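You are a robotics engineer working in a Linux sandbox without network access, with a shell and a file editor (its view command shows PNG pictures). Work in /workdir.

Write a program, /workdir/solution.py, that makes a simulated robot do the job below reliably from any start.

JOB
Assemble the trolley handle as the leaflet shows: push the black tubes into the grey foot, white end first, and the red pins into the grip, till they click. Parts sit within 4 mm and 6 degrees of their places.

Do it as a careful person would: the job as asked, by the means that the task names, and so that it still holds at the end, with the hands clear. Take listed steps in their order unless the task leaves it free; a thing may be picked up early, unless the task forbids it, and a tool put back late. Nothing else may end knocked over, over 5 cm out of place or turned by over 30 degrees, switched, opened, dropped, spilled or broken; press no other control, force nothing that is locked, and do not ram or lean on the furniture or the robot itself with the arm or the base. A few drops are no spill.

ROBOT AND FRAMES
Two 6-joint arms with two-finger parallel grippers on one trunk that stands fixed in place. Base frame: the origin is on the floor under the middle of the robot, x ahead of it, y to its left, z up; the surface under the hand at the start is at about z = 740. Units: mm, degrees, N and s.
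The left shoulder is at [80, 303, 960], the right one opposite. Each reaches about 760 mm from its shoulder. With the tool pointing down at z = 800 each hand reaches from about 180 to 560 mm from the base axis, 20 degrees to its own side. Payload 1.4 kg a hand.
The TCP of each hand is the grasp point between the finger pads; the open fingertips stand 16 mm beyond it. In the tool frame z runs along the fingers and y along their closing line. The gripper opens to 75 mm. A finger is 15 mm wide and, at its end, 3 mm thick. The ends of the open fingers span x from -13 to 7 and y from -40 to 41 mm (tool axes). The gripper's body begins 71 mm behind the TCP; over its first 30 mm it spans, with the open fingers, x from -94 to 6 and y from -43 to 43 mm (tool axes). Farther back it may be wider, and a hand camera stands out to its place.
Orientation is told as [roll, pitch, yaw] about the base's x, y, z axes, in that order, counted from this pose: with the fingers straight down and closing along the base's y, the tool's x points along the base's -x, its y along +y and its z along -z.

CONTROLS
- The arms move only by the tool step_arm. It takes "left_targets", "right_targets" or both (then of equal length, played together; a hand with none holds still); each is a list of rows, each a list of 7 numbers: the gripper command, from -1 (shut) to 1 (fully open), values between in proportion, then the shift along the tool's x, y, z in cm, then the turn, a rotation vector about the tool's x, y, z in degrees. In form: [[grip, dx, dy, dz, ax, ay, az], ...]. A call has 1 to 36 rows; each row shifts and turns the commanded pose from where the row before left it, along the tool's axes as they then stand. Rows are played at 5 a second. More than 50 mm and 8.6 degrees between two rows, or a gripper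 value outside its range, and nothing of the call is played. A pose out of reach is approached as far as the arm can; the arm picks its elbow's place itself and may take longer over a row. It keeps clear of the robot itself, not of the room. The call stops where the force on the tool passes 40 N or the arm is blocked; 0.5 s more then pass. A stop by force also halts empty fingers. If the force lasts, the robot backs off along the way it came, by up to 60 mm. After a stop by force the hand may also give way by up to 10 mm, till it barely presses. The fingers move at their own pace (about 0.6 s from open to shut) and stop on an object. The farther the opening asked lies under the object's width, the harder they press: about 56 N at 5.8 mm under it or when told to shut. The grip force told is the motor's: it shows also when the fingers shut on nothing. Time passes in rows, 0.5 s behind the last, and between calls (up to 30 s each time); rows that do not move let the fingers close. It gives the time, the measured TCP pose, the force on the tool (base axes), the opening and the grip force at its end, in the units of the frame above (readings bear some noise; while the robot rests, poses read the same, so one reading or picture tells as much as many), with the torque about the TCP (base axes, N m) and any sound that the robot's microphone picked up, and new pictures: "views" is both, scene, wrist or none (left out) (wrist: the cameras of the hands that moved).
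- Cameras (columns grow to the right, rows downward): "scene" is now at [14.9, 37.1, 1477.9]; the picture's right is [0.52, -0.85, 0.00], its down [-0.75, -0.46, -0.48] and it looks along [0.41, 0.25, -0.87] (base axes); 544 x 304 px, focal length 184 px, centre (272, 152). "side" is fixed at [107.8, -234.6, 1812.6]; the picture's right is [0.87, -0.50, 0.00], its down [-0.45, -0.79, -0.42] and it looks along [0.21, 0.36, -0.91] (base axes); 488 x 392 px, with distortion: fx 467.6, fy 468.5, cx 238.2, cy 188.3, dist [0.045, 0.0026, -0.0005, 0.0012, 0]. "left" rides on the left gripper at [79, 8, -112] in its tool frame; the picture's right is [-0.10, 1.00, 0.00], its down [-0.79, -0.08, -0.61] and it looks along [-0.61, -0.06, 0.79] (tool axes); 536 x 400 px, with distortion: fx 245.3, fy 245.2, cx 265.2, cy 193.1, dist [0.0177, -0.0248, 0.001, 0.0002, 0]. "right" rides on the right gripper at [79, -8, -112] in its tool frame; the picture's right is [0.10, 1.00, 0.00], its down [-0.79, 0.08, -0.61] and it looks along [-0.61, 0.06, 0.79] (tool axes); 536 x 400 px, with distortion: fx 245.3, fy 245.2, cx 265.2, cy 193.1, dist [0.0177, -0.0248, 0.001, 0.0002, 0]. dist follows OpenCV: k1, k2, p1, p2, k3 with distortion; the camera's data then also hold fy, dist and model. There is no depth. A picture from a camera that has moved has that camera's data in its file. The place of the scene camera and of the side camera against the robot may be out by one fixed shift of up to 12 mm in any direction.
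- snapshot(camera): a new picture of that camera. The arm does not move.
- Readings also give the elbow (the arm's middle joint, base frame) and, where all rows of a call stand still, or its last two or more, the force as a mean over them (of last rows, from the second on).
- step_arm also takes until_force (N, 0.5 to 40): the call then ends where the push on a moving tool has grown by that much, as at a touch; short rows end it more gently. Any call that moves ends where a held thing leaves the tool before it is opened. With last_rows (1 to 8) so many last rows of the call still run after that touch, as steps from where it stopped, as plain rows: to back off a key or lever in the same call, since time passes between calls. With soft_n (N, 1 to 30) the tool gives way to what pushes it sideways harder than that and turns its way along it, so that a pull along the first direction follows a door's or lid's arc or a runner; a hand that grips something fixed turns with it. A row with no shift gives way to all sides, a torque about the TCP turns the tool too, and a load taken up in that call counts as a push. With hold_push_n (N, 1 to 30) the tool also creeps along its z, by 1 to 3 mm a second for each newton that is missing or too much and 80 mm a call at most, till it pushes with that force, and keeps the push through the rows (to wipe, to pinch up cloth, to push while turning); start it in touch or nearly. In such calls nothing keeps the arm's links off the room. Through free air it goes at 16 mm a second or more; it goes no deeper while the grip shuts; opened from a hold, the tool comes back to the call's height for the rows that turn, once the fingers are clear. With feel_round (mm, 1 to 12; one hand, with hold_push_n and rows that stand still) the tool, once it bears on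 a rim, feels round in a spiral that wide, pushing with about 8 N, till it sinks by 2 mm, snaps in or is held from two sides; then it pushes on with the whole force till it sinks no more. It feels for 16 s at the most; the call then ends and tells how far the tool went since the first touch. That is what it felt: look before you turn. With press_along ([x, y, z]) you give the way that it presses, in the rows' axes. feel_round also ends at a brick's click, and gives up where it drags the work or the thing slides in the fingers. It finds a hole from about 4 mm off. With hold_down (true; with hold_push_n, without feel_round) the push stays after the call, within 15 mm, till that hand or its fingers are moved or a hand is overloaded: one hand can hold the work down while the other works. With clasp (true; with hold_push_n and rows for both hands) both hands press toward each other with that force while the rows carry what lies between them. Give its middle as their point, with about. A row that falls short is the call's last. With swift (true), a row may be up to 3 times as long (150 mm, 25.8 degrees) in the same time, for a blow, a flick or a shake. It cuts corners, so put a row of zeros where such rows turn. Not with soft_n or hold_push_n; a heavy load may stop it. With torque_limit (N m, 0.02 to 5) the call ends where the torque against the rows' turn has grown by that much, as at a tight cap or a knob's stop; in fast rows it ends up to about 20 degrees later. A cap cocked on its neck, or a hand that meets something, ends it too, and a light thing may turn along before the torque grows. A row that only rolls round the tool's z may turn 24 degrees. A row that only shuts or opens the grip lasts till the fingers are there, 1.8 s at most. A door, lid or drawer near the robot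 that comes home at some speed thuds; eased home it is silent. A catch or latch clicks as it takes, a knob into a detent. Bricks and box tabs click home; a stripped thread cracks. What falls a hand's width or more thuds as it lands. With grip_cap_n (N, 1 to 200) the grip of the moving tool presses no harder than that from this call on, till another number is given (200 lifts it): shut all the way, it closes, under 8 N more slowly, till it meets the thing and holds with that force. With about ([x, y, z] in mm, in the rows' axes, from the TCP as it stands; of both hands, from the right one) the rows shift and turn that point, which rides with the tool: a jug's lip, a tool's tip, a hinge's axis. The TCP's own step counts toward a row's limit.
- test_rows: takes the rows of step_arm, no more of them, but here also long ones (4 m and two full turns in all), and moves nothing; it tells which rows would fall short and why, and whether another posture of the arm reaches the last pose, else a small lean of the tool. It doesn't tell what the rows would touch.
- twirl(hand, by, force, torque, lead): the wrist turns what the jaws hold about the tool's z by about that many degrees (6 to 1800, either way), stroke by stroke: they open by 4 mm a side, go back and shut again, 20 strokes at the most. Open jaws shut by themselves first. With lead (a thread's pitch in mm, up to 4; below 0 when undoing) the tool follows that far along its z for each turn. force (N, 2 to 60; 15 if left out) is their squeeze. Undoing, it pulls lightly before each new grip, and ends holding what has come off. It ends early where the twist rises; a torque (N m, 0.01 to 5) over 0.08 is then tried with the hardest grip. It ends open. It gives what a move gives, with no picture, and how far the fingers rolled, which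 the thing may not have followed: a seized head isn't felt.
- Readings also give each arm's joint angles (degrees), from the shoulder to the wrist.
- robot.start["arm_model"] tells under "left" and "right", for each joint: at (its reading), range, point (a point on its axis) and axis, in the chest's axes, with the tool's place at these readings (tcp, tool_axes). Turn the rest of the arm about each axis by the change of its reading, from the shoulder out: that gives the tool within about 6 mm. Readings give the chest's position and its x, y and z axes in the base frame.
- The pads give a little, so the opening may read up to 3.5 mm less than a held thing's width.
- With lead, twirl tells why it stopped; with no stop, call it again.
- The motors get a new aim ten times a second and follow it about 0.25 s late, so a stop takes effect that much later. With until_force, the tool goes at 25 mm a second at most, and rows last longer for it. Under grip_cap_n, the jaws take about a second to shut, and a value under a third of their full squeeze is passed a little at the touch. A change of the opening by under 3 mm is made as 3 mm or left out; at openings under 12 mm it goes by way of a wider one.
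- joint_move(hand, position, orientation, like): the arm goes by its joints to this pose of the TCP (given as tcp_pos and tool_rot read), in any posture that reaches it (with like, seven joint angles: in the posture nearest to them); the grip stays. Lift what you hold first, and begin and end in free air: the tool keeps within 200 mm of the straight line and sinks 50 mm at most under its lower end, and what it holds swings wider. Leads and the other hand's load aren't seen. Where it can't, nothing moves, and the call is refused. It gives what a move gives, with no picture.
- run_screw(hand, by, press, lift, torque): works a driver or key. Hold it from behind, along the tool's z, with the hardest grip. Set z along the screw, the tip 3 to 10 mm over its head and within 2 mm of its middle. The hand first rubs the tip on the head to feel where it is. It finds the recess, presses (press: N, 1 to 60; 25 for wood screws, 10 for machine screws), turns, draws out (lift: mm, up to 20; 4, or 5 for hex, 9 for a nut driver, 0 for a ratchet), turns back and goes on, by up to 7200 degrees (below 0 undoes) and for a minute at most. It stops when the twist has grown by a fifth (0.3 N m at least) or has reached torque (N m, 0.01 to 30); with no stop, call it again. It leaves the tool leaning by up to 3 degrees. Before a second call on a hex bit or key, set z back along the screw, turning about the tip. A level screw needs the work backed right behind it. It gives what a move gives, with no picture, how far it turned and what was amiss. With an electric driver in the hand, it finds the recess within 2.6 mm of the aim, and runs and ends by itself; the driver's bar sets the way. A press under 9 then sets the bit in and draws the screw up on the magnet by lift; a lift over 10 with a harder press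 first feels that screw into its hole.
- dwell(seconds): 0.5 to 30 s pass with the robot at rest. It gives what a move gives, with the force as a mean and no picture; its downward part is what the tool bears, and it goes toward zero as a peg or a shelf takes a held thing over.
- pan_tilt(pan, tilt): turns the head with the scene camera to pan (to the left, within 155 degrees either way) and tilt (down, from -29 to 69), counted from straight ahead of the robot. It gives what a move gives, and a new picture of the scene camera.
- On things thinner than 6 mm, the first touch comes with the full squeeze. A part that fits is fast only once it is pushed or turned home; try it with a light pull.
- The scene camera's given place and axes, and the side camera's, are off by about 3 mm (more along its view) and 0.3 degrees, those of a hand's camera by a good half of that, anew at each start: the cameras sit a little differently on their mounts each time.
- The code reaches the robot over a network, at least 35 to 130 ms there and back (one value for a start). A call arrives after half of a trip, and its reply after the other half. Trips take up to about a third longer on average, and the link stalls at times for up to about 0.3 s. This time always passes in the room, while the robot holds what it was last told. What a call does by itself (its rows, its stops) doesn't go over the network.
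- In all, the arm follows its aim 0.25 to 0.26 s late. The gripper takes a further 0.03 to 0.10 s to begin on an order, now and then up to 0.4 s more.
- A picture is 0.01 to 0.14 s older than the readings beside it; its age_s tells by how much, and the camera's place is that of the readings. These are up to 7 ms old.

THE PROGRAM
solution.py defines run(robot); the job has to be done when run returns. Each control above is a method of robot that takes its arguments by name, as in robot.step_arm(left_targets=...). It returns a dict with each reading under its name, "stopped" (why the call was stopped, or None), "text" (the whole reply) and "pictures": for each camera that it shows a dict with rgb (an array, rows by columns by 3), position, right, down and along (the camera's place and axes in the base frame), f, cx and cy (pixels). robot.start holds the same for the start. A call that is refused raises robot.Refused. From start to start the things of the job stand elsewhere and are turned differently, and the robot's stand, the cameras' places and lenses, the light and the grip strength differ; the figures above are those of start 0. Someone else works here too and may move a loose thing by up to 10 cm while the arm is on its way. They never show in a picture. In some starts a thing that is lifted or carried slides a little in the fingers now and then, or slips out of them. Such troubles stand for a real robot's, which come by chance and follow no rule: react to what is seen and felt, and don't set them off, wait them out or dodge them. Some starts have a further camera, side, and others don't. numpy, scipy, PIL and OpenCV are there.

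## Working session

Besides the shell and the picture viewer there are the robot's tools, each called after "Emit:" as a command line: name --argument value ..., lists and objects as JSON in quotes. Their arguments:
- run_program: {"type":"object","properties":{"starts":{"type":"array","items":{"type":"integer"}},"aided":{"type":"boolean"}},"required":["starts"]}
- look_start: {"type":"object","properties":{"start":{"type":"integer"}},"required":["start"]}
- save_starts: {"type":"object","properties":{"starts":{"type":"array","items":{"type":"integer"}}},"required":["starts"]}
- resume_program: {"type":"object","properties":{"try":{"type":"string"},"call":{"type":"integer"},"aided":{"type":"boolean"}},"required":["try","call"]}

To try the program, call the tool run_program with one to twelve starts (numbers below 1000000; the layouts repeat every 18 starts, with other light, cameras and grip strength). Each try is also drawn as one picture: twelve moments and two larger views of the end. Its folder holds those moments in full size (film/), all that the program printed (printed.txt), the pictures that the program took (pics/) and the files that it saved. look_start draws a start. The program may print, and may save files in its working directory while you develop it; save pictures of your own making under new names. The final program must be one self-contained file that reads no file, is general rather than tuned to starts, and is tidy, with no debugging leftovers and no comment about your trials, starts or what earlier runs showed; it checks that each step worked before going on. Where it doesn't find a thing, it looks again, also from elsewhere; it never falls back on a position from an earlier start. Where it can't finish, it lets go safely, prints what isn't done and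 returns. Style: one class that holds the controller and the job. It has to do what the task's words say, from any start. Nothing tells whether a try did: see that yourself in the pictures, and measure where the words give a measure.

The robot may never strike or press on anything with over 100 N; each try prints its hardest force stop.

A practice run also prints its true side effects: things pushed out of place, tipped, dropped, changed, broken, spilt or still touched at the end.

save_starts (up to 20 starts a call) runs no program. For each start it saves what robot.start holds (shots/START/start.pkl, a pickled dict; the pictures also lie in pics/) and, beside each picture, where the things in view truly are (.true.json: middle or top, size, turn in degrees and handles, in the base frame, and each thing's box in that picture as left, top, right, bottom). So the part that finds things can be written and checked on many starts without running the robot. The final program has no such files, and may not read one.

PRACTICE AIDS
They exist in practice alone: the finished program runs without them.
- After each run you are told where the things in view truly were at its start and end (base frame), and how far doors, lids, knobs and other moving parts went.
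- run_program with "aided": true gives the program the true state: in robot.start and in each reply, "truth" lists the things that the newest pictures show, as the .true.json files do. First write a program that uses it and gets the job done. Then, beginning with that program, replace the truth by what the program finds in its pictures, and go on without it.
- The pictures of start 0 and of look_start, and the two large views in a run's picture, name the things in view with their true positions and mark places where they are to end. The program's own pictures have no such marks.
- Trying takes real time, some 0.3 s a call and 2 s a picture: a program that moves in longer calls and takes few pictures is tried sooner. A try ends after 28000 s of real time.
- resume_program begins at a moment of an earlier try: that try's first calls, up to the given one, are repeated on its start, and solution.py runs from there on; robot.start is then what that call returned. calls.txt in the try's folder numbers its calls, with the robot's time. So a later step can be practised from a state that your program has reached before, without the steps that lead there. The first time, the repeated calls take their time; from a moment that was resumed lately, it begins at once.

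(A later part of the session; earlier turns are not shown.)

```bash
cd /workdir && cat src/g_plan.py
```

```text
    # ---- finding things

    def overview(self, names):
        """Look over the whole table with the head, the free hands out of the way."""
        for hand in HANDS:
            if not self.load_of(hand):
                self.park(hand)
        self.take(self.call('pan_tilt', pan=0, tilt=58))
        self.read_scene(names)

    def peek(self, hand, point, yaw=0.0, distance=230.0, first=(), lean=0.0, margin=20.0):
        """Bring a hand's camera over a point and study the picture."""
        world, plate, eye = self.surroundings(hand), faces_of([BASE_PLATE]), self.pose(hand + ' eye', hand)[:3, 3]
        angles = sorted(product(range(-135, 136, 15), (0, -20, 20, 40, 55)), key=lambda v: abs(v[0] - yaw) + 2 * abs(v[1] - lean))
        poses = (pointing(*point, swing, tilt) @ shift(*-eye - distance * np.array([-0.36, 0, 0.93])) for swing, tilt in angles)
        poses = (T for T in poses if T[2, 3] > TABLE + 60 and not ray_hits(plate, apply(T, eye), point[None], 1, 20)[0])
        free = (T for T in poses if self.spare(hand, T) > 8 and self.room(hand, T, self.frames[hand].width, world) > margin)
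        for T in islice(free, 5):
            way = self.way_to(hand, T)
            if way:
                self.travel(hand, T, way)
                view = self.look(hand, first)
                if any(self.frames[name].seen == view.clock for name in self.known()):
                    self.note_mat(view)
                return view
        return None

    def nearer_hand(self, point):
        free = [hand for hand in HANDS if not self.load_of(hand)]
        hand = max(free, key=lambda hand: SIDE[hand] * (point[1] - 100))
        self.make_way(hand)
        if self.frames[hand].width > 5:
            self.set_jaws(hand, 0)
        return hand

    def doubtful(self, names=THINGS):
        return [name for name in names if self.frames[name].seen <= self.frames[name].missed and self.frames[name].parent is None]

    def survey(self):
        """Find all things, and learn both arms' errors from several views of them."""
        self.overview(THINGS)
        for number, name in enumerate(sorted(self.known(), key=lambda name: (self.pose(name)[1, 3] < 100, THINGS.index(name)))):
            point = self.pose(name)[:3, 3]
            hand = self.nearer_hand(point)
            self.peek(hand, point, (0, 50, -50, -85)[number % 4] * SIDE[hand], 300 if kind_of(name) != 'pin' and number % 4 == 0 else 230)
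        self.search(self.doubtful())

    def search(self, names):
        """Seek lost things: where they were, from the head, and then all over the table. What shows up aside gets a closer look."""
        spots = [self.pose(name)[:3, 3] for name in names if self.frames[name].T is not None]
        spots += [None] + [np.array([x, y, TABLE]) for x in (195, 385, 575) for y in (450, 270, 90, -90, -270, -450)]
        while spots and self.doubtful(names):
            spot, lost = spots.pop(0), self.doubtful(names)
            if spot is None:
                for name in lost:
                    self.put(name, None, None, np.zeros(6))
                self.overview(lost)
                spots = [self.pose(name)[:3, 3] for name in lost if self.frames[name].T is not None] + spots
                continue
            view = self.peek(self.nearer_hand(spot), spot, distance=280)
            for name in self.doubtful(names) if view else []:
                if self.refind(view, name):
                    body = self.frames[name].shape.bulk
                    self.fixtures = [solid for solid in self.fixtures if distance_to(body, apply(inv(self.pose(name)), [solid.mean(0)]))[0] > 35]
            for point in [self.pose(name)[:3, 3] for name in lost if name not in self.doubtful(names)]:
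                if np.linalg.norm(point - spot) > 60:
                    self.peek(self.nearer_hand(point), point, distance=280)
        lost = [name for name in self.doubtful(names) if name in PARTS]
        if lost:
            raise Trouble('cannot find ' + ', '.join(lost))

    # ---- taking and laying down

    def holds(self, name, places=None, tilts=(0, 15, -15, 30, -30, 40), sides=(0, 180), leans=(0,)):
        """Ways to hold a part. G is the TCP in its frame once gripped; the hand, which may lean, comes by way of `over` and `near` to `at`."""
        shape, found = self.frames[name].shape, []
        for (x, y, yaw, width), tilt, side in product(places or PLACES[kind_of(name)], tilts, sides):
            reach = shape.rest * (0.93 if shape.colour == 'red' else 2 / 3) - 5.5 * abs(np.sin(np.radians(tilt)))
            G = pointing(x, y, 0, yaw + side, tilt) @ shift(0, 0, reach / np.cos(np.radians(tilt)) - 15.5)
            if min(distance_to(shape.bulk, self.fingers(G @ shift(error), width + 2)).min() for error in (-4, 4)) > 0:
                for lean in leans:
                    askew = shift(0, 0, abs(lean) / 6) @ turn('y', lean)
                    near, over = shift(0, 0, 2 * shape.rest + 4), shift(2 * lean, 0, HOVER - 1.2 * abs(lean))
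                    found.append(NS(G=G, at=askew @ G, near=askew @ near @ G, over=askew @ over @ G, width=width, across=int(yaw == 0),
                                    cost=np.hypot(x, y) / 25 + 4 * (abs(x) == SOCKET and yaw == 0) + abs(tilt) / 10 + (tilt < 0) + abs(lean) + 6 * (shape.colour == 'red' and yaw == 0)))
        return found

    def mishaps(self, T):
        """How often the present step has failed with the tool about here."""
        return sum(np.abs(to_twist(inv(P) @ T)).max() < 12 for P in self.failed_grasps)

    def rate(self, hand, hold, T, world):
        """What speaks against holding a part that lies at T in this way, and how far the jaws may open there."""
        poses = T @ np.array([hold.at, hold.near, hold.over])
        spare = self.spare(hand, poses).min()
        mishaps = self.mishaps(poses[0])
        for gap in (11, 7, 4) if spare > 2 and mishaps < 2 else ():
            room = min(self.room(hand, P, hold.width + 2 * gap, world) for P in poses)
            if room > (6 if gap > 4 else 1.5):
                return (11 - gap) + max(8 - room, 0) + max(15 - spare, 0) / 2 + 7 * mishaps, hold.width + 2 * gap
        return np.inf, 0

    def clear_of_body(self, hand, hold, T):
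        """Whether the robot lets a hand come down to a hold near its own trunk, with something to spare."""
        over, ready = T @ hold.over, ready_pose(hand, TABLE + 120)
        if over[0, 3] > NEAR_BODY:
            return True
        self.make_way(hand)
        if abs(self.frames[hand].width - NARROW) > 4:
            self.set_jaws(hand, NARROW)
        down = [shift(-5) @ T @ (A + share * (B - A)) for A, B in ((hold.over, hold.near), (hold.near, hold.at)) for share in (0, 0.33, 0.67, 1)]
        return self.allowed(hand, glide(hand, self.pose(hand), ready, 90) + glide(hand, ready, shift(NEAR_BODY - over[0, 3]) @ over, 90) + down)

    def ranked(self, hand, holds, T, world):
        """The holds that will do for a part at T, the best first."""
        queue, holds = [], sorted(holds, key=lambda hold: -hold.cost)
        while queue or holds:
            if holds and (not queue or holds[-1].cost < queue[0].total):
                hold = holds.pop()
                cost, opening = self.rate(hand, hold, T, world)
                if opening:
                    insort(queue, NS(**{**vars(hold), 'total': hold.cost + cost, 'opening': opening}), key=lambda hold: hold.total)
            else:
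                yield queue.pop(0)

    def best_hold(self, hand, holds, T, world):
        return next((hold for hold in islice(self.ranked(hand, holds, T, world), 12) if self.clear_of_body(hand, hold, T)), None)

    def change(self, name, before):
        """The farthest that any point of a thing has gone since it was thought to be at a pose."""
        points = self.frames[name].shape.skin
        return np.linalg.norm(apply(self.pose(name), points) - apply(before, points), axis=1).max()

    def grasp(self, hand, name, holds):
        """Close a hand on a part in the best of some ways, looking before each step. A way that fails is shunned."""
        for _ in range(4):
            before = self.pose(name)
            hold = self.best_hold(hand, holds, before, self.surroundings(hand, [name]))
            if hold is None:
                break
            try:
                if self.come_over(hand, name, hold):
                    return self.close_on(hand, name, hold)
            except Trouble:
                self.failed_grasps.append(before @ hold.at)
                raise
        raise Trouble('no way to take the %s' % name)

    def come_over(self, hand, name, hold):
        """Open a hand over a part, and tell whether the hold still suits it as it is seen from there."""
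        before = self.pose(name)
        if (before @ hold.over)[0, 3] > NEAR_BODY:
            self.grip[hand] = 1.0
        self.travel(hand, before @ hold.over)
        if self.look(hand, self.members(name)).clock > self.frames[name].seen:
            raise Trouble('the %s is not where it was' % name)
        return self.change(name, before) < 10 and self.rate(hand, hold, self.pose(name), self.surroundings(hand, [name]))[1] > 0

    def close_on(self, hand, name, hold):
        thing = self.frames[name]
        self.grip[hand] = hold.opening / 37.5 - 1
        T = self.pose(name) @ hold.near
        self.move(hand, T)
        self.settle(hand, T, tolerance=2)
        before = self.pose(name)
        if self.look(hand, self.members(name)).clock > thing.seen or self.change(name, before) > 8:
            raise Trouble('the %s has moved' % name)
        T = self.pose(name) @ hold.at
        self.move(hand, T, 6)
        self.settle(hand, T, tolerance=1.6)
        if self.reply[hand + '_ft_force'][2] > 7:
            self.move(hand, shift(0, 0, 1) @ self.pose(hand))
        self.frames[hand].hold = hold
        self.set_jaws(hand, 0)
        if not -4.5 < self.frames[hand].width - hold.width < 4:
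            thing.missed = self.reply['clock']
            raise Trouble('the jaws did not close on the %s' % name)
        thing.T = thing.T @ hold.at @ inv(hold.G)
        self.attach(name, hand)
        sigma = np.full(6, FREE)
        sigma[[hold.across, 4 - hold.across, 5]] = 0.3, 0.5, 0.3
        self.loosen(name, np.where(sigma < FREE, [2, 2, 0, 1, 1, 1.5], [0.5, 0.5, 0.5, 0.3, 0.3, 0.3]))
        self.constrain(name, hand, inv(hold.G), sigma)

    def lift(self, hand, name):
        arm = self.frames[hand]
        arm.burden = self.pose(name, hand)[:3, 3]
        self.move(hand, self.pose(hand) @ inv(arm.hold.at) @ (0.15 * arm.hold.at + 0.85 * arm.hold.over), 12)
        self.check_hold(hand, name)

    def check_hold(self, hand, name, insist=True):
        """See that a carried part is still between the fingers, and where."""
        for slack in (2.5, 7):
            if not self.gripped(hand):
                raise Trouble('the %s slipped out' % name)
            self.slacken(name, slack, slack)
            if self.look(hand, [name]).clock == self.frames[name].seen:
                return
        if insist:
            raise Trouble('the %s has shifted in the fingers' % name)

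    def gripped(self, hand):
        return self.frames[hand].width > self.frames[hand].hold.width - 4.5

    def tool_for(self, hand, name, T):
        """Where the tool has to be for the part that it holds to be at T."""
        return T @ inv(self.pose(name, hand))

    def release(self, hand):
        """Open a hand a little, leave what it held to the table, and go up."""
        arm = self.frames[hand]
        arm.burden = None
        self.follow({hand: [self.pose(hand)] * 3})
        if self.grip[hand] == -1 and arm.width > 3:
            self.set_jaws(hand, max(arm.width + 8, min(arm.hold.opening, arm.hold.width + 14)))
        for name in self.load_of(hand):
            if self.root(name) == name and self.frames[name].line is not None:
                self.leave_in_line(name)
            elif self.root(name) == name:
                self.attach(name, None)
                self.loosen(name, [1, 1, 3, 1.5, 1.5, 0.6])
                self.rest_on_table(name)
                if kind_of(name) == 'pin':
                    self.lay(name, self.pose(name), 4, 20)
        self.move(hand, shift(0, 0, HOVER) @ self.pose(hand))

    def leave_in_line(self, name):
        """An entered part rides with the foot, and only its depth is open."""
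        x = self.frames[name].line
        gap = max(self.offset(name, x)[1], 0)
        T, play = inv(self.pose('foot')) @ self.seat(name, x, gap), dict(outer=0.8, inner=gap / 300).get(kind_of(name), 0)
        sigma = [0.3 + play, 4 if kind_of(name) in ('inner', 'pin') else 1.5, 0.3 + play, 0.15 + play / 2, 0.3, 0.15 + play / 2]
        self.put(name, 'foot', T @ shift(0, 0, -2 * play) @ turn('x', play), sigma)

    def rest_on_table(self, name):
        """A thing lies flat; the foot tips forward onto its tubes' ends while neither a hand nor the bezel holds them up."""
        T, kinds = self.pose(name), [kind_of(member) for member in self.members(name)]
        sag = 1.15 * (kinds[-1] == 'outer' and name == 'foot' and not self.holder(name))
        T = flat(T[0, 3], T[1, 3], TABLE + self.frames[name].shape.rest + sag / 3, yaw_of(T)) @ turn('x', sag)
        self.constrain(name, None, T, [FREE, FREE, 0.15, 0.15, 0.2, FREE])

    def shift_part(self, hand, name, hold, T):
        """Carry a part to a place on the table."""
        self.make_way(hand)
        self.grasp(hand, name, [hold])
        self.lift(hand, name)
        self.lay_down(hand, name, T)

    def lay_down(self, hand, name, T):
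        self.travel(hand, self.tool_for(hand, name, shift(0, 0, HOVER - 10) @ T))
        self.check_hold(hand, name, insist=False)
        self.move(hand, self.tool_for(hand, name, shift(0, 0, 6) @ T))
        self.settle(hand, self.tool_for(hand, name, shift(0, 0, 6) @ T), tolerance=2)
        self.move(hand, self.tool_for(hand, name, shift(0, 0, -2) @ T), 3)
        self.release(hand)
        self.look(hand, [name])

    def let_go(self, hand):
        """Empty a hand without harm, whatever it was doing, and raise it."""
        arm = self.frames[hand]
        name = next((self.root(name) for name in self.load_of(hand)), None)
        if name and not self.gripped(hand) and self.frames[name].line is None:
            T = self.pose(name)
            self.attach(name, None)
            self.lay(name, T, 8, 6)
            self.frames[name].missed, arm.burden = self.reply['clock'], None
        elif name and arm.burden is not None:
            self.make_way(hand)
            T, world = self.pose(name), self.surroundings(hand, [name])
            spots = self.spots(name, flat(T[0, 3], T[1, 3], 0, yaw_of(T)), ())
            for spot in spots[self.spare(hand, spots @ arm.hold.G) > 5][:200]:
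                if self.room(hand, spot @ arm.hold.G, arm.width + 14, world) > 4:
                    return self.lay_down(hand, name, spot)
        if self.pose(hand)[2, 3] < TABLE + 70:
            self.release(hand)

    # ---- making room

    def open_ground(self, but, keep_out=()):
        """For each cell of the table, how far it is from the table's edge, from ground not yet seen and from anything on it."""
        free = self.table & (self.mat | self.surveyed)
        for solid in [*self.fixtures, *keep_out]:
            cv2.fillConvexPoly(free, cv2.convexHull(np.stack(cell_of(solid)[::-1], -1).astype(np.int32)), 0)
        for name in self.known():
            if name not in but:
                footprint(self.frames[name].shape, self.pose(name), free, value=0)
        return cv2.distanceTransform(free, cv2.DIST_L2, 5) * CELL

    def spots(self, name, near, keep_out):
        """Free places for a part on the table, by how little they differ from a wanted pose."""
        shape, ground = self.frames[name].shape, self.open_ground([name], keep_out)
        steps = np.array([(x, y) for x in range(-450, 451, 25) for y in range(-750, 751, 25)])
        middles, poses, costs = apply(near, np.c_[steps, np.zeros(len(steps))])[:, :2], [], []
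        far = np.min([np.linalg.norm(middles - arm_base(hand)[:2, 3], axis=1) for hand in HANDS], 0)
        for swing in (0, 15, -15, 30, -30, 50, -50, 70, -70, 90, -90, 120, -120, 150, -150, 180):
            T = flat(0, 0, TABLE + shape.rest, yaw_of(near) + swing)
            room = ground[cell_of(middles[:, None] + apply(T, shape.skin[shape.skin[:, 2] > 0])[:, :2])].min(1)
            for k in np.flatnonzero((room > 16) & (middles[:, 0] > 235)):
                poses.append(shift(*middles[k]) @ T)
                costs.append(np.hypot(*steps[k]) / 50 + abs(swing) / 12 + max(36 - room[k], 0) / 4 + max(far[k] - 470, 0) / 10)
        return np.array(poses).reshape(-1, 4, 4)[np.argsort(costs)]

    def relocate(self, name, spots, next_holds=()):
        """Move a part to the first of some spots that a free hand can serve and, if asked, the right hand can take it from."""
        world, now = self.surroundings(None, [name]), self.pose(name)
        holds = self.holds(name, leans=LEANS.get(kind_of(name), (0,)) if now[0, 3] < 270 else (0,))
        lies = [np.eye(4)] + [TIPPED] * (kind_of(name) == 'pin')
        if next_holds and len(spots):
            spots = spots[self.spare('right', spots[:, None] @ np.array([hold.over for hold in next_holds])).max(1) > 8]
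        picks = []
        for hand in HANDS if len(spots) else ():
            within = [hold for hold in holds if not self.load_of(hand) and self.spare(hand, spots[::len(spots) // 1500 + 1] @ hold.G).max() > 5]
            tried = (hold for hold in islice(self.ranked(hand, within, now, world), 150) if self.clear_of_body(hand, hold, now))
            picks += [(hold.total, hand, hold, self.spare(hand, spots @ hold.G) > 5) for hold in islice(tried, 24)]
        picks.sort(key=lambda pick: pick[0])
        options = sorted((total + 2 * np.log(1 + k), k, i) for i, (total, _, _, reached) in enumerate(picks) for k in np.flatnonzero(reached)[:60])
        for _, k, i in options[:400]:
            hand, hold = picks[i][1:3]
            upright = NS(at=hold.G, near=shift(0, 0, HOVER / 2) @ hold.G, over=shift(0, 0, HOVER) @ hold.G, width=hold.width)
            if self.rate(hand, upright, spots[k], world)[0] < 8 and self.clear_of_body(hand, upright, spots[k]):
                if not next_holds or all(self.best_hold('right', next_holds, spots[k] @ lie, world) for lie in lies):
                    self.shift_part(hand, name, hold, spots[k])
                    return True
        return False

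    def drag(self, name):
        """Draw a part that no hand can take toward one of them, with the shut fingertips pressed on its top. Tells whether there was a way."""
        thing, T, world, ground = self.frames[name], self.pose(name), self.surroundings(None, [name]), self.open_ground([name])
        points, options = apply(T, [(x, y, thing.shape.rest) for x, y in TOPS[kind_of(name)]]), []
        for hand, point, swing in product([hand for hand in HANDS if not self.load_of(hand)], points, (0, 25, -25, 50, -50)):
            way = turn('z', swing)[:3, :2] @ (ready_pose(hand, 0)[:2, 3] - point[:2])
            way *= 110 / np.linalg.norm(way)
            swept = apply(T, thing.shape.skin) + np.outer((0.3, 0.65, 1), way)[:, None]
            pulled = way @ (point - T[:3, 3]) / 110 > -15
            if pulled and ground[cell_of(swept[-1])].min() > 6 and distance_to(world, np.vstack(swept)).min() > 4:
                for yaw, tilt, roll in product(range(-180, 180, 30), (15, 25, 35, 45, 55), (0, 90, -90, 180)):
                    start = pointing(*point, yaw, tilt) @ turn('z', roll) @ shift(0, 0, -16)
                    poses = np.array([shift(0, 0, 25) @ start, start, shift(*way) @ start])
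                    spare = self.spare(hand, poses).min()
                    if spare > 8:
                        options.append((abs(swing) / 5 + tilt / 5 + max(25 - spare, 0), hand, poses, way))
        options.sort(key=lambda option: option[0])
        free = (option for option in options if not self.mishaps(option[2][1]) and all(self.room(option[1], P, 0, world) > 8 for P in option[2]))
        for _, hand, (over, start, end), way in islice(free, 30):
            self.make_way(hand)
            self.set_jaws(hand, 0)
            route = self.way_to(hand, over)
            if route and self.allowed(hand, sum(route, []) + [start, end]):
                self.failed_grasps.append(start)
                self.travel(hand, over, route)
                self.look(hand, [name])
                start = self.pose(name) @ inv(T) @ start
                self.move(hand, shift(0, 0, 4) @ start, 5)
                self.settle(hand, shift(0, 0, 4) @ start, (0, 0, 16), 2)
                thing.missed = self.reply['clock']
                poses = [shift(*way * share) @ start for share in np.r_[0, 0, 0, np.linspace(0, 1, 16), 1, 1]]
                forces = np.r_[2, 4, np.full(17, 5), 2, 0]
                self.follow({hand: poses}, {hand: [wrench(P, apply(P, (0, 0, 16)), (0, 0, -force)) for P, force in zip(poses, forces)]})
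                self.move(hand, shift(0, 0, 30) @ self.pose(hand))
                thing.T, thing.missed = shift(*way / 2) @ thing.T, self.reply['clock']
                self.search([name])
                return True
        return False
```

```bash
cd /workdir && cat src/h_job.py
```

```text
    # ---- where to build

    def lane(self, kind, x, site):
        """The ground that a part covers on its way to its seat, with room for the fingers."""
        (y, depth), (_, half, back, front) = SEATS[kind], np.abs(np.array(self.shapes[kind].boxes)).max(0)
        return apply(site, block((x - half - 22, x + half + 22), (y - depth - back - 45, y + front), (-13, 13)))

    def joining_holds(self, name, deep=False):
        """How the right hand holds a part to put it on: tubes from behind, with the camera looking along them."""
        kind = kind_of(name)
        if kind in ('bezel', 'grip'):
            return self.holds(name, [place for place in PLACES[kind] if abs(place[0]) < 20], (0, 15, -15), (0,))
        if kind == 'pin':
            return self.holds(name, PLACES[kind][:1], (48,), (0,)) + self.holds(name, PLACES[kind][:1], (-35,), (180,))
        ys = (-90, -70, -45) if kind == 'outer' else (-118,) if deep else (15, -15, 45, -45)
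        holds = self.holds(name, [(0, y, 90, PLACES[kind][0][3]) for y in ys], (20, 30, 10, 38) if deep and kind == 'inner' else (38, 30, 20, 10), (0,))
        for number, hold in enumerate(holds):
            hold.cost = 2 * (number // 4) + number % 4
        return holds

    def stations(self):
        """Where the hands have to go during the assembly: for each step the hand, and the poses that would do in the foot's frame."""
        steps = [('left', [pointing(x, 3, 7)]) for x in (-30, 30)]
        for kind, x in STEPS:
            name, (y, depth) = next(name for name in PARTS if kind_of(name) == kind), SEATS[kind]
            if kind == 'pin':
                G = self.joining_holds(name)[-1].G
                steps.append(('right', [shift(0, SEATS['grip'][0], 0) @ pin_seat(x, 35, spin) @ G for spin in range(0, 360, 15)]))
                continue
            for gap, deep in ((0, True), (depth + 25, False)):
                steps.append(('right', [shift(x, y - gap, 30) @ hold.G for hold in self.joining_holds(name, deep)[:3]]))
            if kind == 'outer':
                steps.append(('right', [shift(x, y, 15) @ G for G in self.pressing_holds(name)]))
        return [(hand, np.array(poses)) for hand, poses in steps]

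    def choose_site(self):
        """The place for the foot from which both hands reach all that is to come, with little to clear away."""
        sites = np.array([flat(x, y, TABLE + 13, yaw) for x in range(300, 561, 15) for y in range(-45, 391, 15) for yaw in range(-45, 46, 5)])
        stations = [(hand, poses, self.spare(hand, sites[:, None] @ poses)) for hand, poses in self.stations()]
        spare = np.min([spares.max(1) for _, _, spares in stations], 0)
        points = np.array([(x, y, 0, 1) for x in range(-95, 96, 19) for y in range(-515, 46, 14)]).T
        cells = cell_of(np.swapaxes(sites @ points, 1, 2))
        room = self.open_ground(PARTS)[cells].min(1)
        cost = np.maximum(25 - spare, 0) / 4 + np.maximum(35 - room, 0) / 8 + np.maximum(370 - sites[:, 0, 3], 0) / 25
        cost += np.maximum(320 - (sites @ (-SOCKET, -245, 0, 1))[:, 0], 0) / 8 + np.maximum(10 - room, 0) + np.maximum(8 - spare, 0) + 100 * ((spare < 4) | (room < 2))
        for name in PARTS[1:]:
            cost += grown(footprint(self.frames[name].shape, self.pose(name), np.zeros_like(self.table)), 6)[cells].max(1)
        world = self.surroundings(None, PARTS)
        for margin, k in product((12, 2), np.argsort(cost)[:(cost < 100).sum()]):
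            if all(any(self.room(hand, T, 40, world) > margin for T in sites[k] @ poses[spares[k] > 4]) for hand, poses, spares in stations):
                return sites[k]
        raise Trouble('no room to build the handle')

    def lying_in(self, area):
        body = faces_of([area])
        return [name for name in PARTS[1:] if self.loose(name) and distance_to(body, apply(self.pose(name), self.frames[name].shape.skin)).min() < 0]

    def put_aside(self, name, area):
        """Move a part out of an area and out of the whole working zone. Tells whether there was a way."""
        T = self.pose(name)
        near = flat(T[0, 3], T[1, 3], 0, yaw_of(self.site) if kind_of(name) != 'pin' else -45)
        spots = self.spots(name, near, [area, apply(self.site, block((-110, 110), (-530, 60), (-13, 13)))])
        soon = self.joining_holds(name) if kind_of(name) in ('inner', 'grip', 'pin') else ()
        return bool(soon) and self.relocate(name, spots, soon) or self.relocate(name, spots)

    def set_free(self, name):
        """Improve the lie of a part that no hand can take: drag it, or take its nearest neighbour away. Tells whether there was a way."""
        points = apply(self.pose(name), self.frames[name].shape.skin)
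        area = block(*zip(points.min(0) - 120, points.max(0) + 120))
        others = sorted(set(self.lying_in(area)) - {name}, key=lambda other: distance_to(self.frames[other].shape.bulk, apply(inv(self.pose(other)), points)).min())
        return self.drag(name) or any(self.put_aside(other, area) for other in others)

    def make_room(self, area, but=None):
        for name in self.lying_in(area):
            if name != but and not self.put_aside(name, area):
                self.set_free(name)
                raise Trouble('cannot move the %s out of the way' % name)

    def place_foot(self):
        self.site = self.choose_site()
        self.make_room(apply(self.site, block((-110, 110), (-45, 60), (-13, 13))))
        if not self.relocate('foot', self.site[None]):
            self.set_free('foot')
            raise Trouble('cannot bring the foot to its place')

    def strayed(self):
        points = [(0, 0, 0), (0, -150, 0)]
        return np.linalg.norm(apply(self.pose('foot'), points) - apply(self.site, points), axis=1).max() > 30

    def bring_back(self):
        """Return the work to its site after someone has moved it: the bare foot is carried, a longer piece is slid."""
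        if self.loose('foot'):
            return self.place_foot()
        points = np.vstack([apply(self.pose(name, 'foot'), self.frames[name].shape.skin) for name in self.members('foot')])
        points = np.vstack([points, apply(inv(self.site) @ self.pose('foot'), points)])
        self.make_room(apply(self.site, block(*zip(points.min(0) - 10, points.max(0) + 10))))
        self.park('right')
        self.grasp('left', 'foot', self.holds('foot', PLACES['foot'][:3], (0, 12, -12), (0,)))
        self.move('left', self.tool_for('left', 'foot', shift(0, 0, 1) @ self.site), 4)
        self.release('left')
        self.look('left', self.members('foot'))

    def fetch(self, name, holds, staging):
        """Get a part into the right hand, by way of a place on the table where it cannot be taken as it lies."""
        keep_out = [apply(self.site, block((-85, 85), (-330, 20), (-13, 13)))] * (kind_of(name) == 'pin')
        for tries in range(5):
            if self.best_hold('right', holds, self.pose(name), self.surroundings(None, [name])):
                self.park('left')
                self.grasp('right', name, holds)
                self.lift('right', name)
                return
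            keep_out += [apply(self.pose(name), block((-15, 15), (-15, 15), [0]))] * (tries > 1)
            spots = self.spots(name, staging, keep_out)
            if not (self.relocate(name, spots, holds) or self.relocate(name, spots) or self.set_free(name)):
                break
        self.frames[name].missed = self.reply['clock']
        raise Trouble('cannot get the %s into the right hand' % name)

    # ---- pushing parts together

    def seat(self, name, x, gap=0.0):
        """Where a part is to end on the line at x, or a gap short of that."""
        if kind_of(name) == 'pin':
            return self.pose('grip') @ pin_seat(x, gap, self.frames[name].spin)
        return self.pose('foot') @ shift(x, SEATS[kind_of(name)][0] - gap, 0)

    def nose(self, name):
        """The point, in a part's frame, that enters first."""
        return np.array([0, np.array(self.frames[name].shape.boxes)[:, 3].max(), 0])

    def offset(self, name, x):
        """Where a part's nose is against its seat: across, how far it has still to go, and up."""
        return (apply(inv(self.seat(name, x)) @ self.pose(name), self.nose(name)) - self.nose(name)) * (1, -1, 1)

    def brace(self, force):
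        """The wrench with which the left hand holds the foot down."""
        anchor = self.frames['left'].anchor
        return wrench(anchor, anchor[:3, 3] + 3 * self.pose('foot')[:3, 1], (0, 0, -force))

    def steady(self, x):
        """Take hold of the foot with the left hand, near the line of the push, and press it level to the table."""
        if self.holder('foot') != 'left':
            holds = self.holds('foot', [(x * share, 2.85, 0, 34.3) for share in (0.46, 0.3, 0)], (0, 12, -12), (0,))
            self.grasp('left', 'foot', [NS(**{**vars(hold), 'cost': abs(hold.G[0, 3] - x) / 5 + hold.cost}) for hold in holds])
            if self.strayed():
                raise Trouble('the foot has left its site')
            T = self.pose('foot')
            anchor = self.frames['left'].anchor = self.tool_for('left', 'foot', flat(T[0, 3], T[1, 3], TABLE + 13, yaw_of(T)))
            self.follow({'left': [anchor] * 7}, {'left': np.outer([0.2, 0.4, 0.6, 0.8, 1, 1, 1], self.brace(HOLD_DOWN))})
            self.loosen('foot', [0.3, 0.3, 1, 0.6, 0.6, 0.2])
            self.rest_on_table('foot')

    def watch(self, name):
        """Look at the work with the cameras of the hands that are on it."""
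        if not self.gripped('right'):
            raise Trouble('the %s slipped out' % name)
        hands = HANDS[::-1]
        self.step({hand: [[self.grip[hand]] + [0.0] * 6] for hand in hands}, views='wrist')
        self.loosen('foot', [0.2, 0.2, 0.2, 0.1, 0.1, 0.1])
        self.rest_on_table('foot')
        for slack in (0.1 if kind_of(name) == 'pin' else 0.4, 3, 7):
            self.slacken(name, slack, slack)
            for hand in hands:
                self.study(hand, self.members('foot') + [name])
            if self.frames[name].missed < self.reply['clock'] or self.frames[name].seen == self.reply['clock']:
                break

    def aim(self, name, x, gap, aside):
        """Bring the part in the right hand in line with its seat, but for a small offset across and up."""
        for _ in range(4):
            self.watch(name)
            goal = self.seat(name, x, gap) @ shift(aside[0], 0, aside[1])
            corners = self.nose(name) + block((-SOCKET, SOCKET) if x == 0 else [0], [0], [0])
            error = np.linalg.norm((apply(inv(goal) @ self.pose(name), corners) - corners) * (1, 0.3, 1), axis=1).max()
            if error < 0.9:
                break
            T = self.tool_for('right', name, goal)
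            self.move('right', T, 4)
            self.settle('right', T, apply(self.pose(name, 'right'), self.nose(name)), 0.8)
        if min(error, np.linalg.norm(self.offset(name, x)[::2] - aside)) > 4.5:
            raise Trouble('the %s does not come into line' % name)

    def press(self, T, line, stroke, force, skew=(0, 0)):
        """Lead the right hand on from T along the y of a line, while its push rises and eases off again and the left hand bears against it."""
        point, way, push = line[:3, 3], line[:3, 1], line[:3, :3] @ (skew[0], 1, skew[1])
        rise = np.linspace(0, 1, int(np.clip(max(abs(stroke), force) / 3, 4, 22)) + 1)[1:]
        forces = force * np.r_[rise, 1, 1, 1, np.linspace(1, 0, 2 + int(force / 4))[1:]]
        ways = {'right': [shift(*way * stroke * min((k + 1) / len(rise), 1)) @ T for k in range(len(forces))]}
        pushes = {'right': [wrench(T, point, force * push) for T, force in zip(ways['right'], forces)]}
        if self.holder('foot') == 'left':
            anchor = self.frames['left'].anchor
            ways['left'] = [anchor] * len(forces)
            pushes['left'] = [wrench(anchor, point, -0.6 * force * way) + self.brace(HOLD_DOWN + 0.4 * force) for force in forces]
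        self.follow(ways, pushes)

    def shove(self, name, x, gap, force, aside=(0, 0)):
        """Lead the held part along its line to a gap from its seat. Gives how far it went."""
        start = self.offset(name, x)[1]
        line = self.seat(name, x, start) @ shift(aside[0], 0, aside[1])
        self.press(self.tool_for('right', name, line), line, start - gap, force)
        self.slacken(name, *((0.1, 0.5) if kind_of(name) == 'pin' else (0.3, 1.2)))
        return start - self.offset(name, x)[1]

    def engage(self, name, x):
        """Find the mouth with the part's nose and enter it.

        A tube is aimed high, since the soft wrist dips it at a touch; the bezel and the grip glide in on the table.
        """
        depth, high = SEATS[kind_of(name)][1], dict(outer=1.5, inner=0.8, pin=0).get(kind_of(name), 3)
        firm, least = (4, 5.5) if kind_of(name) == 'pin' else (0.8, 8.5)
        for across, up in ((0, 0), (0, 0), (0, 1.5), (1.5, 0), (-1.5, 0), (0, -1.5), (1.5, 1.5), (-1.5, 1.5), (1.5, -1.5), (-1.5, -1.5)):
            self.aim(name, x, depth + 4, (across, high + up * (x != 0)))
            for way_in, force in ((3, 0), (8, 0.3), (14, firm)):
                height = up - 2 if x == 0 else (up + high) * (force == 0)
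                self.shove(name, x, depth - way_in, force, (across, height))
                if self.offset(name, x)[1] > depth - way_in + 5.5:
                    break
            self.watch(name)
            offset = self.offset(name, x)
            if offset[1] < depth - least and np.abs(offset[::2]).max() < 3:
                self.frames[name].line, self.frames['right'].burden, self.snapped = x, None, False
                return
            self.shove(name, x, depth + 6, 0)
        raise Trouble('the %s does not find its way in' % name)

    def slide(self, name, x, goal):
        """Push an entered part on to about a gap from its seat, no harder than it takes."""
        force = 1.5
        while self.offset(name, x)[1] > goal + 5:
            if force > 17:
                raise Trouble('the %s sticks' % name)
            step = min(self.offset(name, x)[1] - goal, 45)
            if self.shove(name, x, self.offset(name, x)[1] - step, force) < step / 2:
                force += 3
                self.watch(name)

    def push_home(self, name, x):
        """Press a part that has no latch till it goes no farther."""
        for force in (4, 7, 9, 11):
            if self.shove(name, x, min(self.offset(name, x)[1] - 2, 0), force) < 1 and force > 4:
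                break

    def pressing_holds(self, name):
        """Where the shut fingertips go to press: into a black tube's open end, or onto a pin's head."""
        if kind_of(name) == 'pin':
            return [shift(0, -15.5, 0) @ turn('y', spin) @ turn('x', -90) @ turn('y', -tilt) @ shift(-5 * (tilt > 0), 0, -16)
                    for tilt in (0, 12, 22, 32) for spin in range(0, 360, 30)]
        return [pointing(0, -110, 0, 90 + swing, tilt) @ turn('z', roll) @ shift(0, 0, -16)
                for tilt in (55, 50, 45) for swing, roll in ((0, 90), (-12, 85), (-24, 80))]

    def snap_home(self, name, x):
        """Press a black tube or a pin from behind till it snaps in: harder each time, and against any drift of the fingertips."""
        thing, world = self.frames[name], self.surroundings('right', [name])
        ways = [(min(self.spare('right', self.pose(name) @ G), 20) - number / 10, G) for number, G in enumerate(self.pressing_holds(name))
                if self.room('right', self.seat(name, x) @ G, 0, world) > 4]
        self.set_jaws('right', 0)
        for spare, G in sorted(ways, key=lambda way: -way[0])[:9]:
            behind = shift(0, 0, 12) @ self.pose(name) @ shift(0, -25, 0) @ G
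            route = spare > 2 and self.way_to('right', behind)
            if route:
                break
        else:
            self.make_room(apply(self.seat(name, x), block((-50, 130), (-260, -115), (-13, 13))))
            raise Trouble('no way to press the %s' % name)
        self.travel('right', behind, route)
        skew = np.array([0, -0.07 * (kind_of(name) == 'outer')])
        for force in (18, 23, 27, 31) if kind_of(name) == 'outer' else (13, 18, 24, 30):
            for gap in (14, 11, 0):
                if self.look('right', self.members(name)).clock == thing.missed:
                    raise Trouble('the %s is not where it was' % name)
                T = self.pose(name) @ shift(0, -gap, 0) @ G
                self.move('right', T, 5)
                if gap:
                    self.settle('right', T, (0, 0, 16))
            line = shift(*apply(T, (0, 0, 16)) - self.seat(name, x)[:3, 3]) @ self.seat(name, x)
            try:
                self.press(T, line, max(self.offset(name, x)[1], 2), force, skew)
            finally:
                if self.snapped:
                    self.put(name, 'foot', inv(self.pose('foot')) @ self.seat(name, x), [0.2, 0.3, 0.2, 0.1, 0.1, 0.1])
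                    thing.home = True
            skew -= np.clip(apply(inv(line) @ self.pose('right'), (0, 0, 16))[::2] / 80, -0.08, 0.08)
            self.move('right', self.pose(name) @ shift(0, -16, 0) @ G, 5)
            if self.snapped:
                return self.move('right', shift(0, 0, 30) @ self.pose('right'))
            self.loosen(name, [0, 2, 0, 0, 0, 0])
        raise Trouble('the %s does not snap in' % name)

    def review(self, name):
        """Look from above how far an entered part is from its seat. One that is not on its line counts as loose again."""
        thing = self.frames[name]
        for yaw, doubt in ((45, 3), (0, 8), (80, 15)):
            self.loosen(name, [0, doubt, 0, 0, 0, 0])
            rear = apply(self.pose(name), (0, np.array(thing.shape.boxes)[:, 2].min() + 15, 0))
            view = self.peek('right', rear, yaw, 190, self.members(name))
            if view and thing.seen == view.clock:
                return self.offset(name, thing.line)[1]
        self.attach(name, None)
        thing.line, thing.home, thing.missed = None, False, self.reply['clock']
        raise Trouble('the %s is not on its line' % name)

    def reaching(self, name, x, start, end, deep=False):
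        """The holds with which the right hand can lead a part from one gap to another, at a cost where they barely can."""
        way = np.array([shift(0, 0, up) @ self.seat(name, x, gap) for gap, up in ((start, HOVER * (not deep)), (end, 0), (end, HOVER))])
        holds = self.joining_holds(name, deep)
        for hold in holds:
            hold.spare = self.spare('right', way @ hold.G)
            hold.cost += max(20 - hold.spare.min(), 0) / 2
        return [hold for hold in holds if hold.spare[:2].min() > 3]

    def enter(self, name, x):
        """Bring a tube, the bezel or the grip, and start it on its way."""
        kind, (y, depth) = kind_of(name), SEATS[kind_of(name)]
        self.make_room(self.lane(kind, x, self.pose('foot')), name)
        self.fetch(name, self.reaching(name, x, depth + 20, depth - 30), self.seat(name, x, depth + 30))
        self.travel('right', self.tool_for('right', name, shift(0, 0, 25) @ self.seat(name, x, depth + (55 if kind == 'outer' else 20))))
        self.check_hold('right', name)
        self.steady(x)
        self.move('right', self.tool_for('right', name, shift(0, 0, 4) @ self.seat(name, x, depth + 15)))
        self.engage(name, x)
        self.slide(name, x, self.frames['right'].hold.G[1, 3] + y - SEATS['bezel'][0] + 60 if kind == 'inner' else 2)

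    def best_spin(self, name, x, G):
        """How a pin held at G is best turned about its axis on its way into a hole: a rating, negative if no turn will do, and the turn."""
        world, ways = self.surroundings(None, [name]), [(-1, 0)]
        for spin in range(0, 360, 10):
            tools = self.pose('grip') @ np.array([pin_seat(x, gap, spin) for gap in (8, 30, 55)]) @ G
            spare = self.spare('right', tools).min()
            if spare > 3:
                room = min(self.room('right', T, 13, world) for T in tools)
                ways.append((min(spare, 30) / 5 + min(room, 8) - 100 * (room < 2), spin))
        return max(ways)

    def enter_pin(self, name, x):
        """Stand a pin in its hole in the grip, deep enough to pass the silver tube's wall. The left camera watches its tip."""
        thing, T, holds = self.frames[name], self.pose(name), self.joining_holds(name)
        for hold in holds:
            hold.cost = 14 - self.best_spin(name, x, hold.G)[0]
        self.fetch(name, [hold for hold in holds if hold.cost < 14], flat(T[0, 3], T[1, 3], 0, -70))
        rating, thing.spin = self.best_spin(name, x, self.pose('right', name))
        if rating < 0:
            raise Trouble('no way to stand the %s in its hole' % name)
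        self.travel('right', self.tool_for('right', name, self.seat(name, x, 55)))
        self.check_hold('right', name)
        self.move('right', self.tool_for('right', name, self.seat(name, x, 32)), 6)
        self.set_jaws('left', 0)
        self.loosen(name, [0.3, 0.3, 0.3, 2, 0, 2], shift(0, -10, 0))
        for distance in (190, 230, 280):
            if self.peek('left', self.seat(name, x, 5)[:3, 3], -40, distance, self.members('foot') + [name], 40, 35):
                break
        self.engage(name, x)
        self.slide(name, x, 6)

    def join(self, name, x):
        """Put a part in its place and see that it is home."""
        thing, kind = self.frames[name], kind_of(name)
        latches, slack = kind in ('outer', 'pin'), dict(inner=4, bezel=3.3).get(kind, 2.5)
        if thing.line is None:
            (self.enter_pin if kind == 'pin' else self.enter)(name, x)
            if x != 0:
                self.release('right')
        elif self.review(name) < slack and (thing.home or not latches):
            return
        if kind == 'pin':
            self.park('left')
            return self.snap_home(name, x)
        self.steady(x)
        if latches:
            self.snap_home(name, x)
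        else:
            if self.holder(name) != 'right':
                self.grasp('right', name, self.reaching(name, x, 0, 0, True))
                self.slide(name, x, 8)
            self.push_home(name, x)
            self.release('right')
        self.release('left')
        if not latches and self.review(name) > slack:
            raise Trouble('the %s is not home' % name)
```

```bash
cd /workdir && cat src/i_run.py; cat dev/harness.py; cat tmp/main.py
```

```text
    # ---- the job

    def attempt(self, step, *args):
        """Do a step; after trouble, free the hands, find what has moved, and try again. Tells whether it came off."""
        self.failed_grasps = []
        for _ in range(TRIES):
            try:
                if self.troubled:
                    self.recover()
                step(*args)
                return True
            except (Trouble, ValueError, cv2.error) as why:
                print('Trouble: %s' % why)
                self.troubled = True
        return False

    def recover(self):
        for hand in reversed(HANDS):
            self.let_go(hand)
            if self.frames[hand].adrift:
                self.set_command(hand)
        self.search(self.doubtful(PARTS))
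        self.troubled = False

    def fit_next(self, kind, x):
        """Fill a place with the part that is already on its way there, or else with the nearest of its kind."""
        if self.strayed():
            self.bring_back()
        names = [name for name in PARTS if kind_of(name) == kind and self.frames[name].line in (None, x)]
        name = min(names, key=lambda name: (self.frames[name].line is None, np.linalg.norm((self.pose(name) - self.seat(name, x))[:2, 3])))
        self.join(name, x)
        self.frames[name].home = True

    def inspect(self):
        """See that the parts fitted last have not undone the others."""
        for name in ('bezel', 'grip', 'pin 1', 'pin 2'):
            self.snapped = False
            self.join(name, self.frames[name].line)

    def clear_hands(self):
        for hand in reversed(HANDS):
            self.let_go(hand)
            self.park(hand)

    def assemble(self):
        steps = [('finding the parts', self.survey), ('placing the foot', self.place_foot)]
        steps += [('fitting the %s at %d mm' % step, self.fit_next, *step) for step in STEPS]
        steps += [('checking the handle', self.inspect)]
        while steps and self.attempt(*steps[0][1:]):
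            steps.pop(0)
        undone = [step[0] for step in steps] + ['parking the hands'] * (not self.attempt(self.clear_hands))
        print('Not done: %s.' % ', '.join(undone) if undone else 'The handle is assembled.')


# ================= practice harness (not part of the final program)
import pickle, time, traceback, os, sys
np.set_printoptions(precision=1, suppress=True, linewidth=220)
KIND = {'handle foot': 'foot', 'guide bezel': 'bezel', 'hand grip': 'grip', 'outer tube': 'outer', 'inner tube': 'inner', 'lock pin': 'pin', 'pin block': 'block'}
class Spy:
    Refused = Exception
    def __init__(s, robot, n=0):
        s.robot, s.n, s.start, s.log = robot, n, robot.start, []
        s.Refused = getattr(robot, 'Refused', Exception)
        s.keep('start', {}, robot.start)
    def keep(s, name, kw, r):
        s.log.append((s.n, name, kw, {**r, 'pictures': {k: {a: b for a, b in p.items() if a != 'rgb'} for k, p in r.get('pictures', {}).items()}}))
    def __getattr__(s, name):
        def call(**kw):
            r = getattr(s.robot, name)(**kw); s.n += 1; s.keep(name, kw, r); return r
        return call
LOG = []
def note(*a):
    LOG.append(' '.join(str(x) for x in a))
def state_of(a):
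    st = {k: v for k, v in vars(a).items() if k not in ('robot', 'views', 'shapes', 'frames', 'reply', 'finger_skin', 'arm_skin')}
    st['frames'] = {k: {x: y for x, y in vars(f).items() if x != 'shape'} for k, f in a.frames.items()}
    return st
def restore(a, st):
    st = pickle.loads(pickle.dumps(st))
    for k, f in st.pop('frames').items(): vars(a.frames[k]).update(f)
    vars(a).update(st)
def checkpoint(a, tag):
    pickle.dump((a.robot.n, state_of(a)), open(f'ck_{tag}.pkl', 'wb')); note('CK', tag, 'call', a.robot.n, 't', a.reply['clock'])
def truth_of(a, name):
    T = a.pose(name); c = [t for t in a.reply.get('truth', []) if KIND.get(t['name']) == kind_of(name)]
    return min(c, key=lambda t: np.linalg.norm(np.array(t['centre']) - T[:3, 3])) if c else None
def tell(a, *names):
    out = ''
    for n in names:
        t = truth_of(a, n); T = a.pose(n)
        out += f" | {n} est {T[:3, 3]} y{yaw_of(T):.1f}" + (f" true {t['centre']} y{t['yaw']} t{t.get('tilt')} z{t['foot_top_z']}" if t else '')
    return out
def traced(cls, names):
    for n in names:
        def wrapit(f, n):
            def g(self, *args, **kw):
                note(f'[{self.robot.n} {self.reply["clock"]:.0f}s]', n, *[x for x in args if isinstance(x, (str, int, float))])
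                return f(self, *args, **kw)
            return g
        if hasattr(cls, n): setattr(cls, n, wrapit(getattr(cls, n), n))
def drive(robot, body, ck=None):
    n, st = pickle.load(open(ck, 'rb')) if ck else (0, None)
    spy = Spy(robot, n); t0 = time.process_time()
    if ck:
        first = dict(robot.start, pictures={})
        a = Assembler(NS(start=first)); a.robot = spy; restore(a, st); a.take(first)
    else:
        a = Assembler(spy)
    try:
        body(a)
    except Exception:
        tb = traceback.extract_tb(sys.exc_info()[2]); print('EXC', repr(sys.exc_info()[1]), ' > '.join(f'{f.name}:{f.lineno}' for f in tb if f.name != 'g'))
    note('cpu', round(time.process_time() - t0))
    checkpoint(a, 'end')
    pickle.dump(spy.log, open('log.pkl', 'wb')); open('notes.txt', 'w').write('\n'.join(LOG) + '\n')
def status(a, name, x, tag=''):
    r = a.reply; rel = to_twist(inv(a.seat(name, x)) @ a.pose(name)); extra = [l for l in r['text'].split('\n') if 'click' in l or 'sound' in l or 'heard' in l]
    note(tag, f'[{a.robot.n}]', 'off', a.offset(name, x), 'rot', rel[3:], 'FR', r['right_ft_force'], 'FL', r['left_ft_force'], 'w', r['left_gripper_width'], r['right_gripper_width'], *extra)
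def truth_rel(a, name, x):
    f, t = truth_of(a, 'foot'), truth_of(a, name)
    if f and t:
        d = apply(inv(flat(*f['centre'], f['yaw'])), t['centre']); s = a.spread(name, 'foot')
        note('     true', d, 'yaw', t['yaw'], f['yaw'], 'z', t['foot_top_z'], f['foot_top_z'], 'est', a.pose(name, 'foot')[:3, 3], 'sd', np.sqrt(np.diag(s)).round(2).tolist())
_print = print
def print(*a):
    note('PRINT', *a); _print(*a)
traced(Assembler, ['survey', 'search', 'grasp', 'release', 'shift_part', 'overview', 'fetch', 'recover', 'join', 'engage', 'slide', 'push_home', 'snap_home', 'set_command', 'inspect', 'drag', 'set_free', 'put_aside', 'bring_back'])
class Dbg:
    def shove(a, name, x, gap, force, *r):
        d = _shove(a, name, x, gap, force, *r); status(a, name, x, f'shove {gap:.0f} {force}'); return d
    def press(a, T, line, stroke, force, *r):
        _press(a, T, line, stroke, force, *r)
        if r: note(f'press [{a.robot.n}]', force, 'skew', r[0] * 100, 'stroke %.1f' % stroke, 'tips', apply(inv(line) @ a.pose('right'), (0, 0, 16)), 'SNAP' * a.snapped)
    def watch(a, name):
        _watch(a, name); truth_rel(a, name, 0)
    def review(a, name):
        g = _review(a, name); note('review', name, round(g, 1)); truth_rel(a, name, 0); return g
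_shove, _watch, _press, _review = Assembler.shove, Assembler.watch, Assembler.press, Assembler.review
Assembler.shove, Assembler.watch, Assembler.press, Assembler.review = Dbg.shove, Dbg.watch, Dbg.press, Dbg.review
def must(a, *args):
    if not a.attempt(*args): raise Trouble('gave up')
_pr = print
def print(*x):
    _pr(*x)
    if sys.exc_info()[0]: note('   at', sys.exc_info()[0].__name__, ' > '.join(f'{f.name}:{f.lineno}' for f in traceback.extract_tb(sys.exc_info()[2]) if f.name != 'g'))
def body(a):
    if a.site is None:
        must(a, a.survey); checkpoint(a, 'survey')
        must(a, a.place_foot); note('site', a.site[:3, 3], yaw_of(a.site)); checkpoint(a, 'foot')
    for k, (kind, x) in enumerate(STEPS):
        if not any(a.frames[n].home and a.frames[n].line == x and kind_of(n) == kind for n in PARTS):
            must(a, a.fit_next, kind, x); checkpoint(a, f'{k}{kind}')
    must(a, a.inspect); checkpoint(a, 'inspect'); must(a, a.clear_hands); print('DONE')
def run(robot): drive(robot, body)
```

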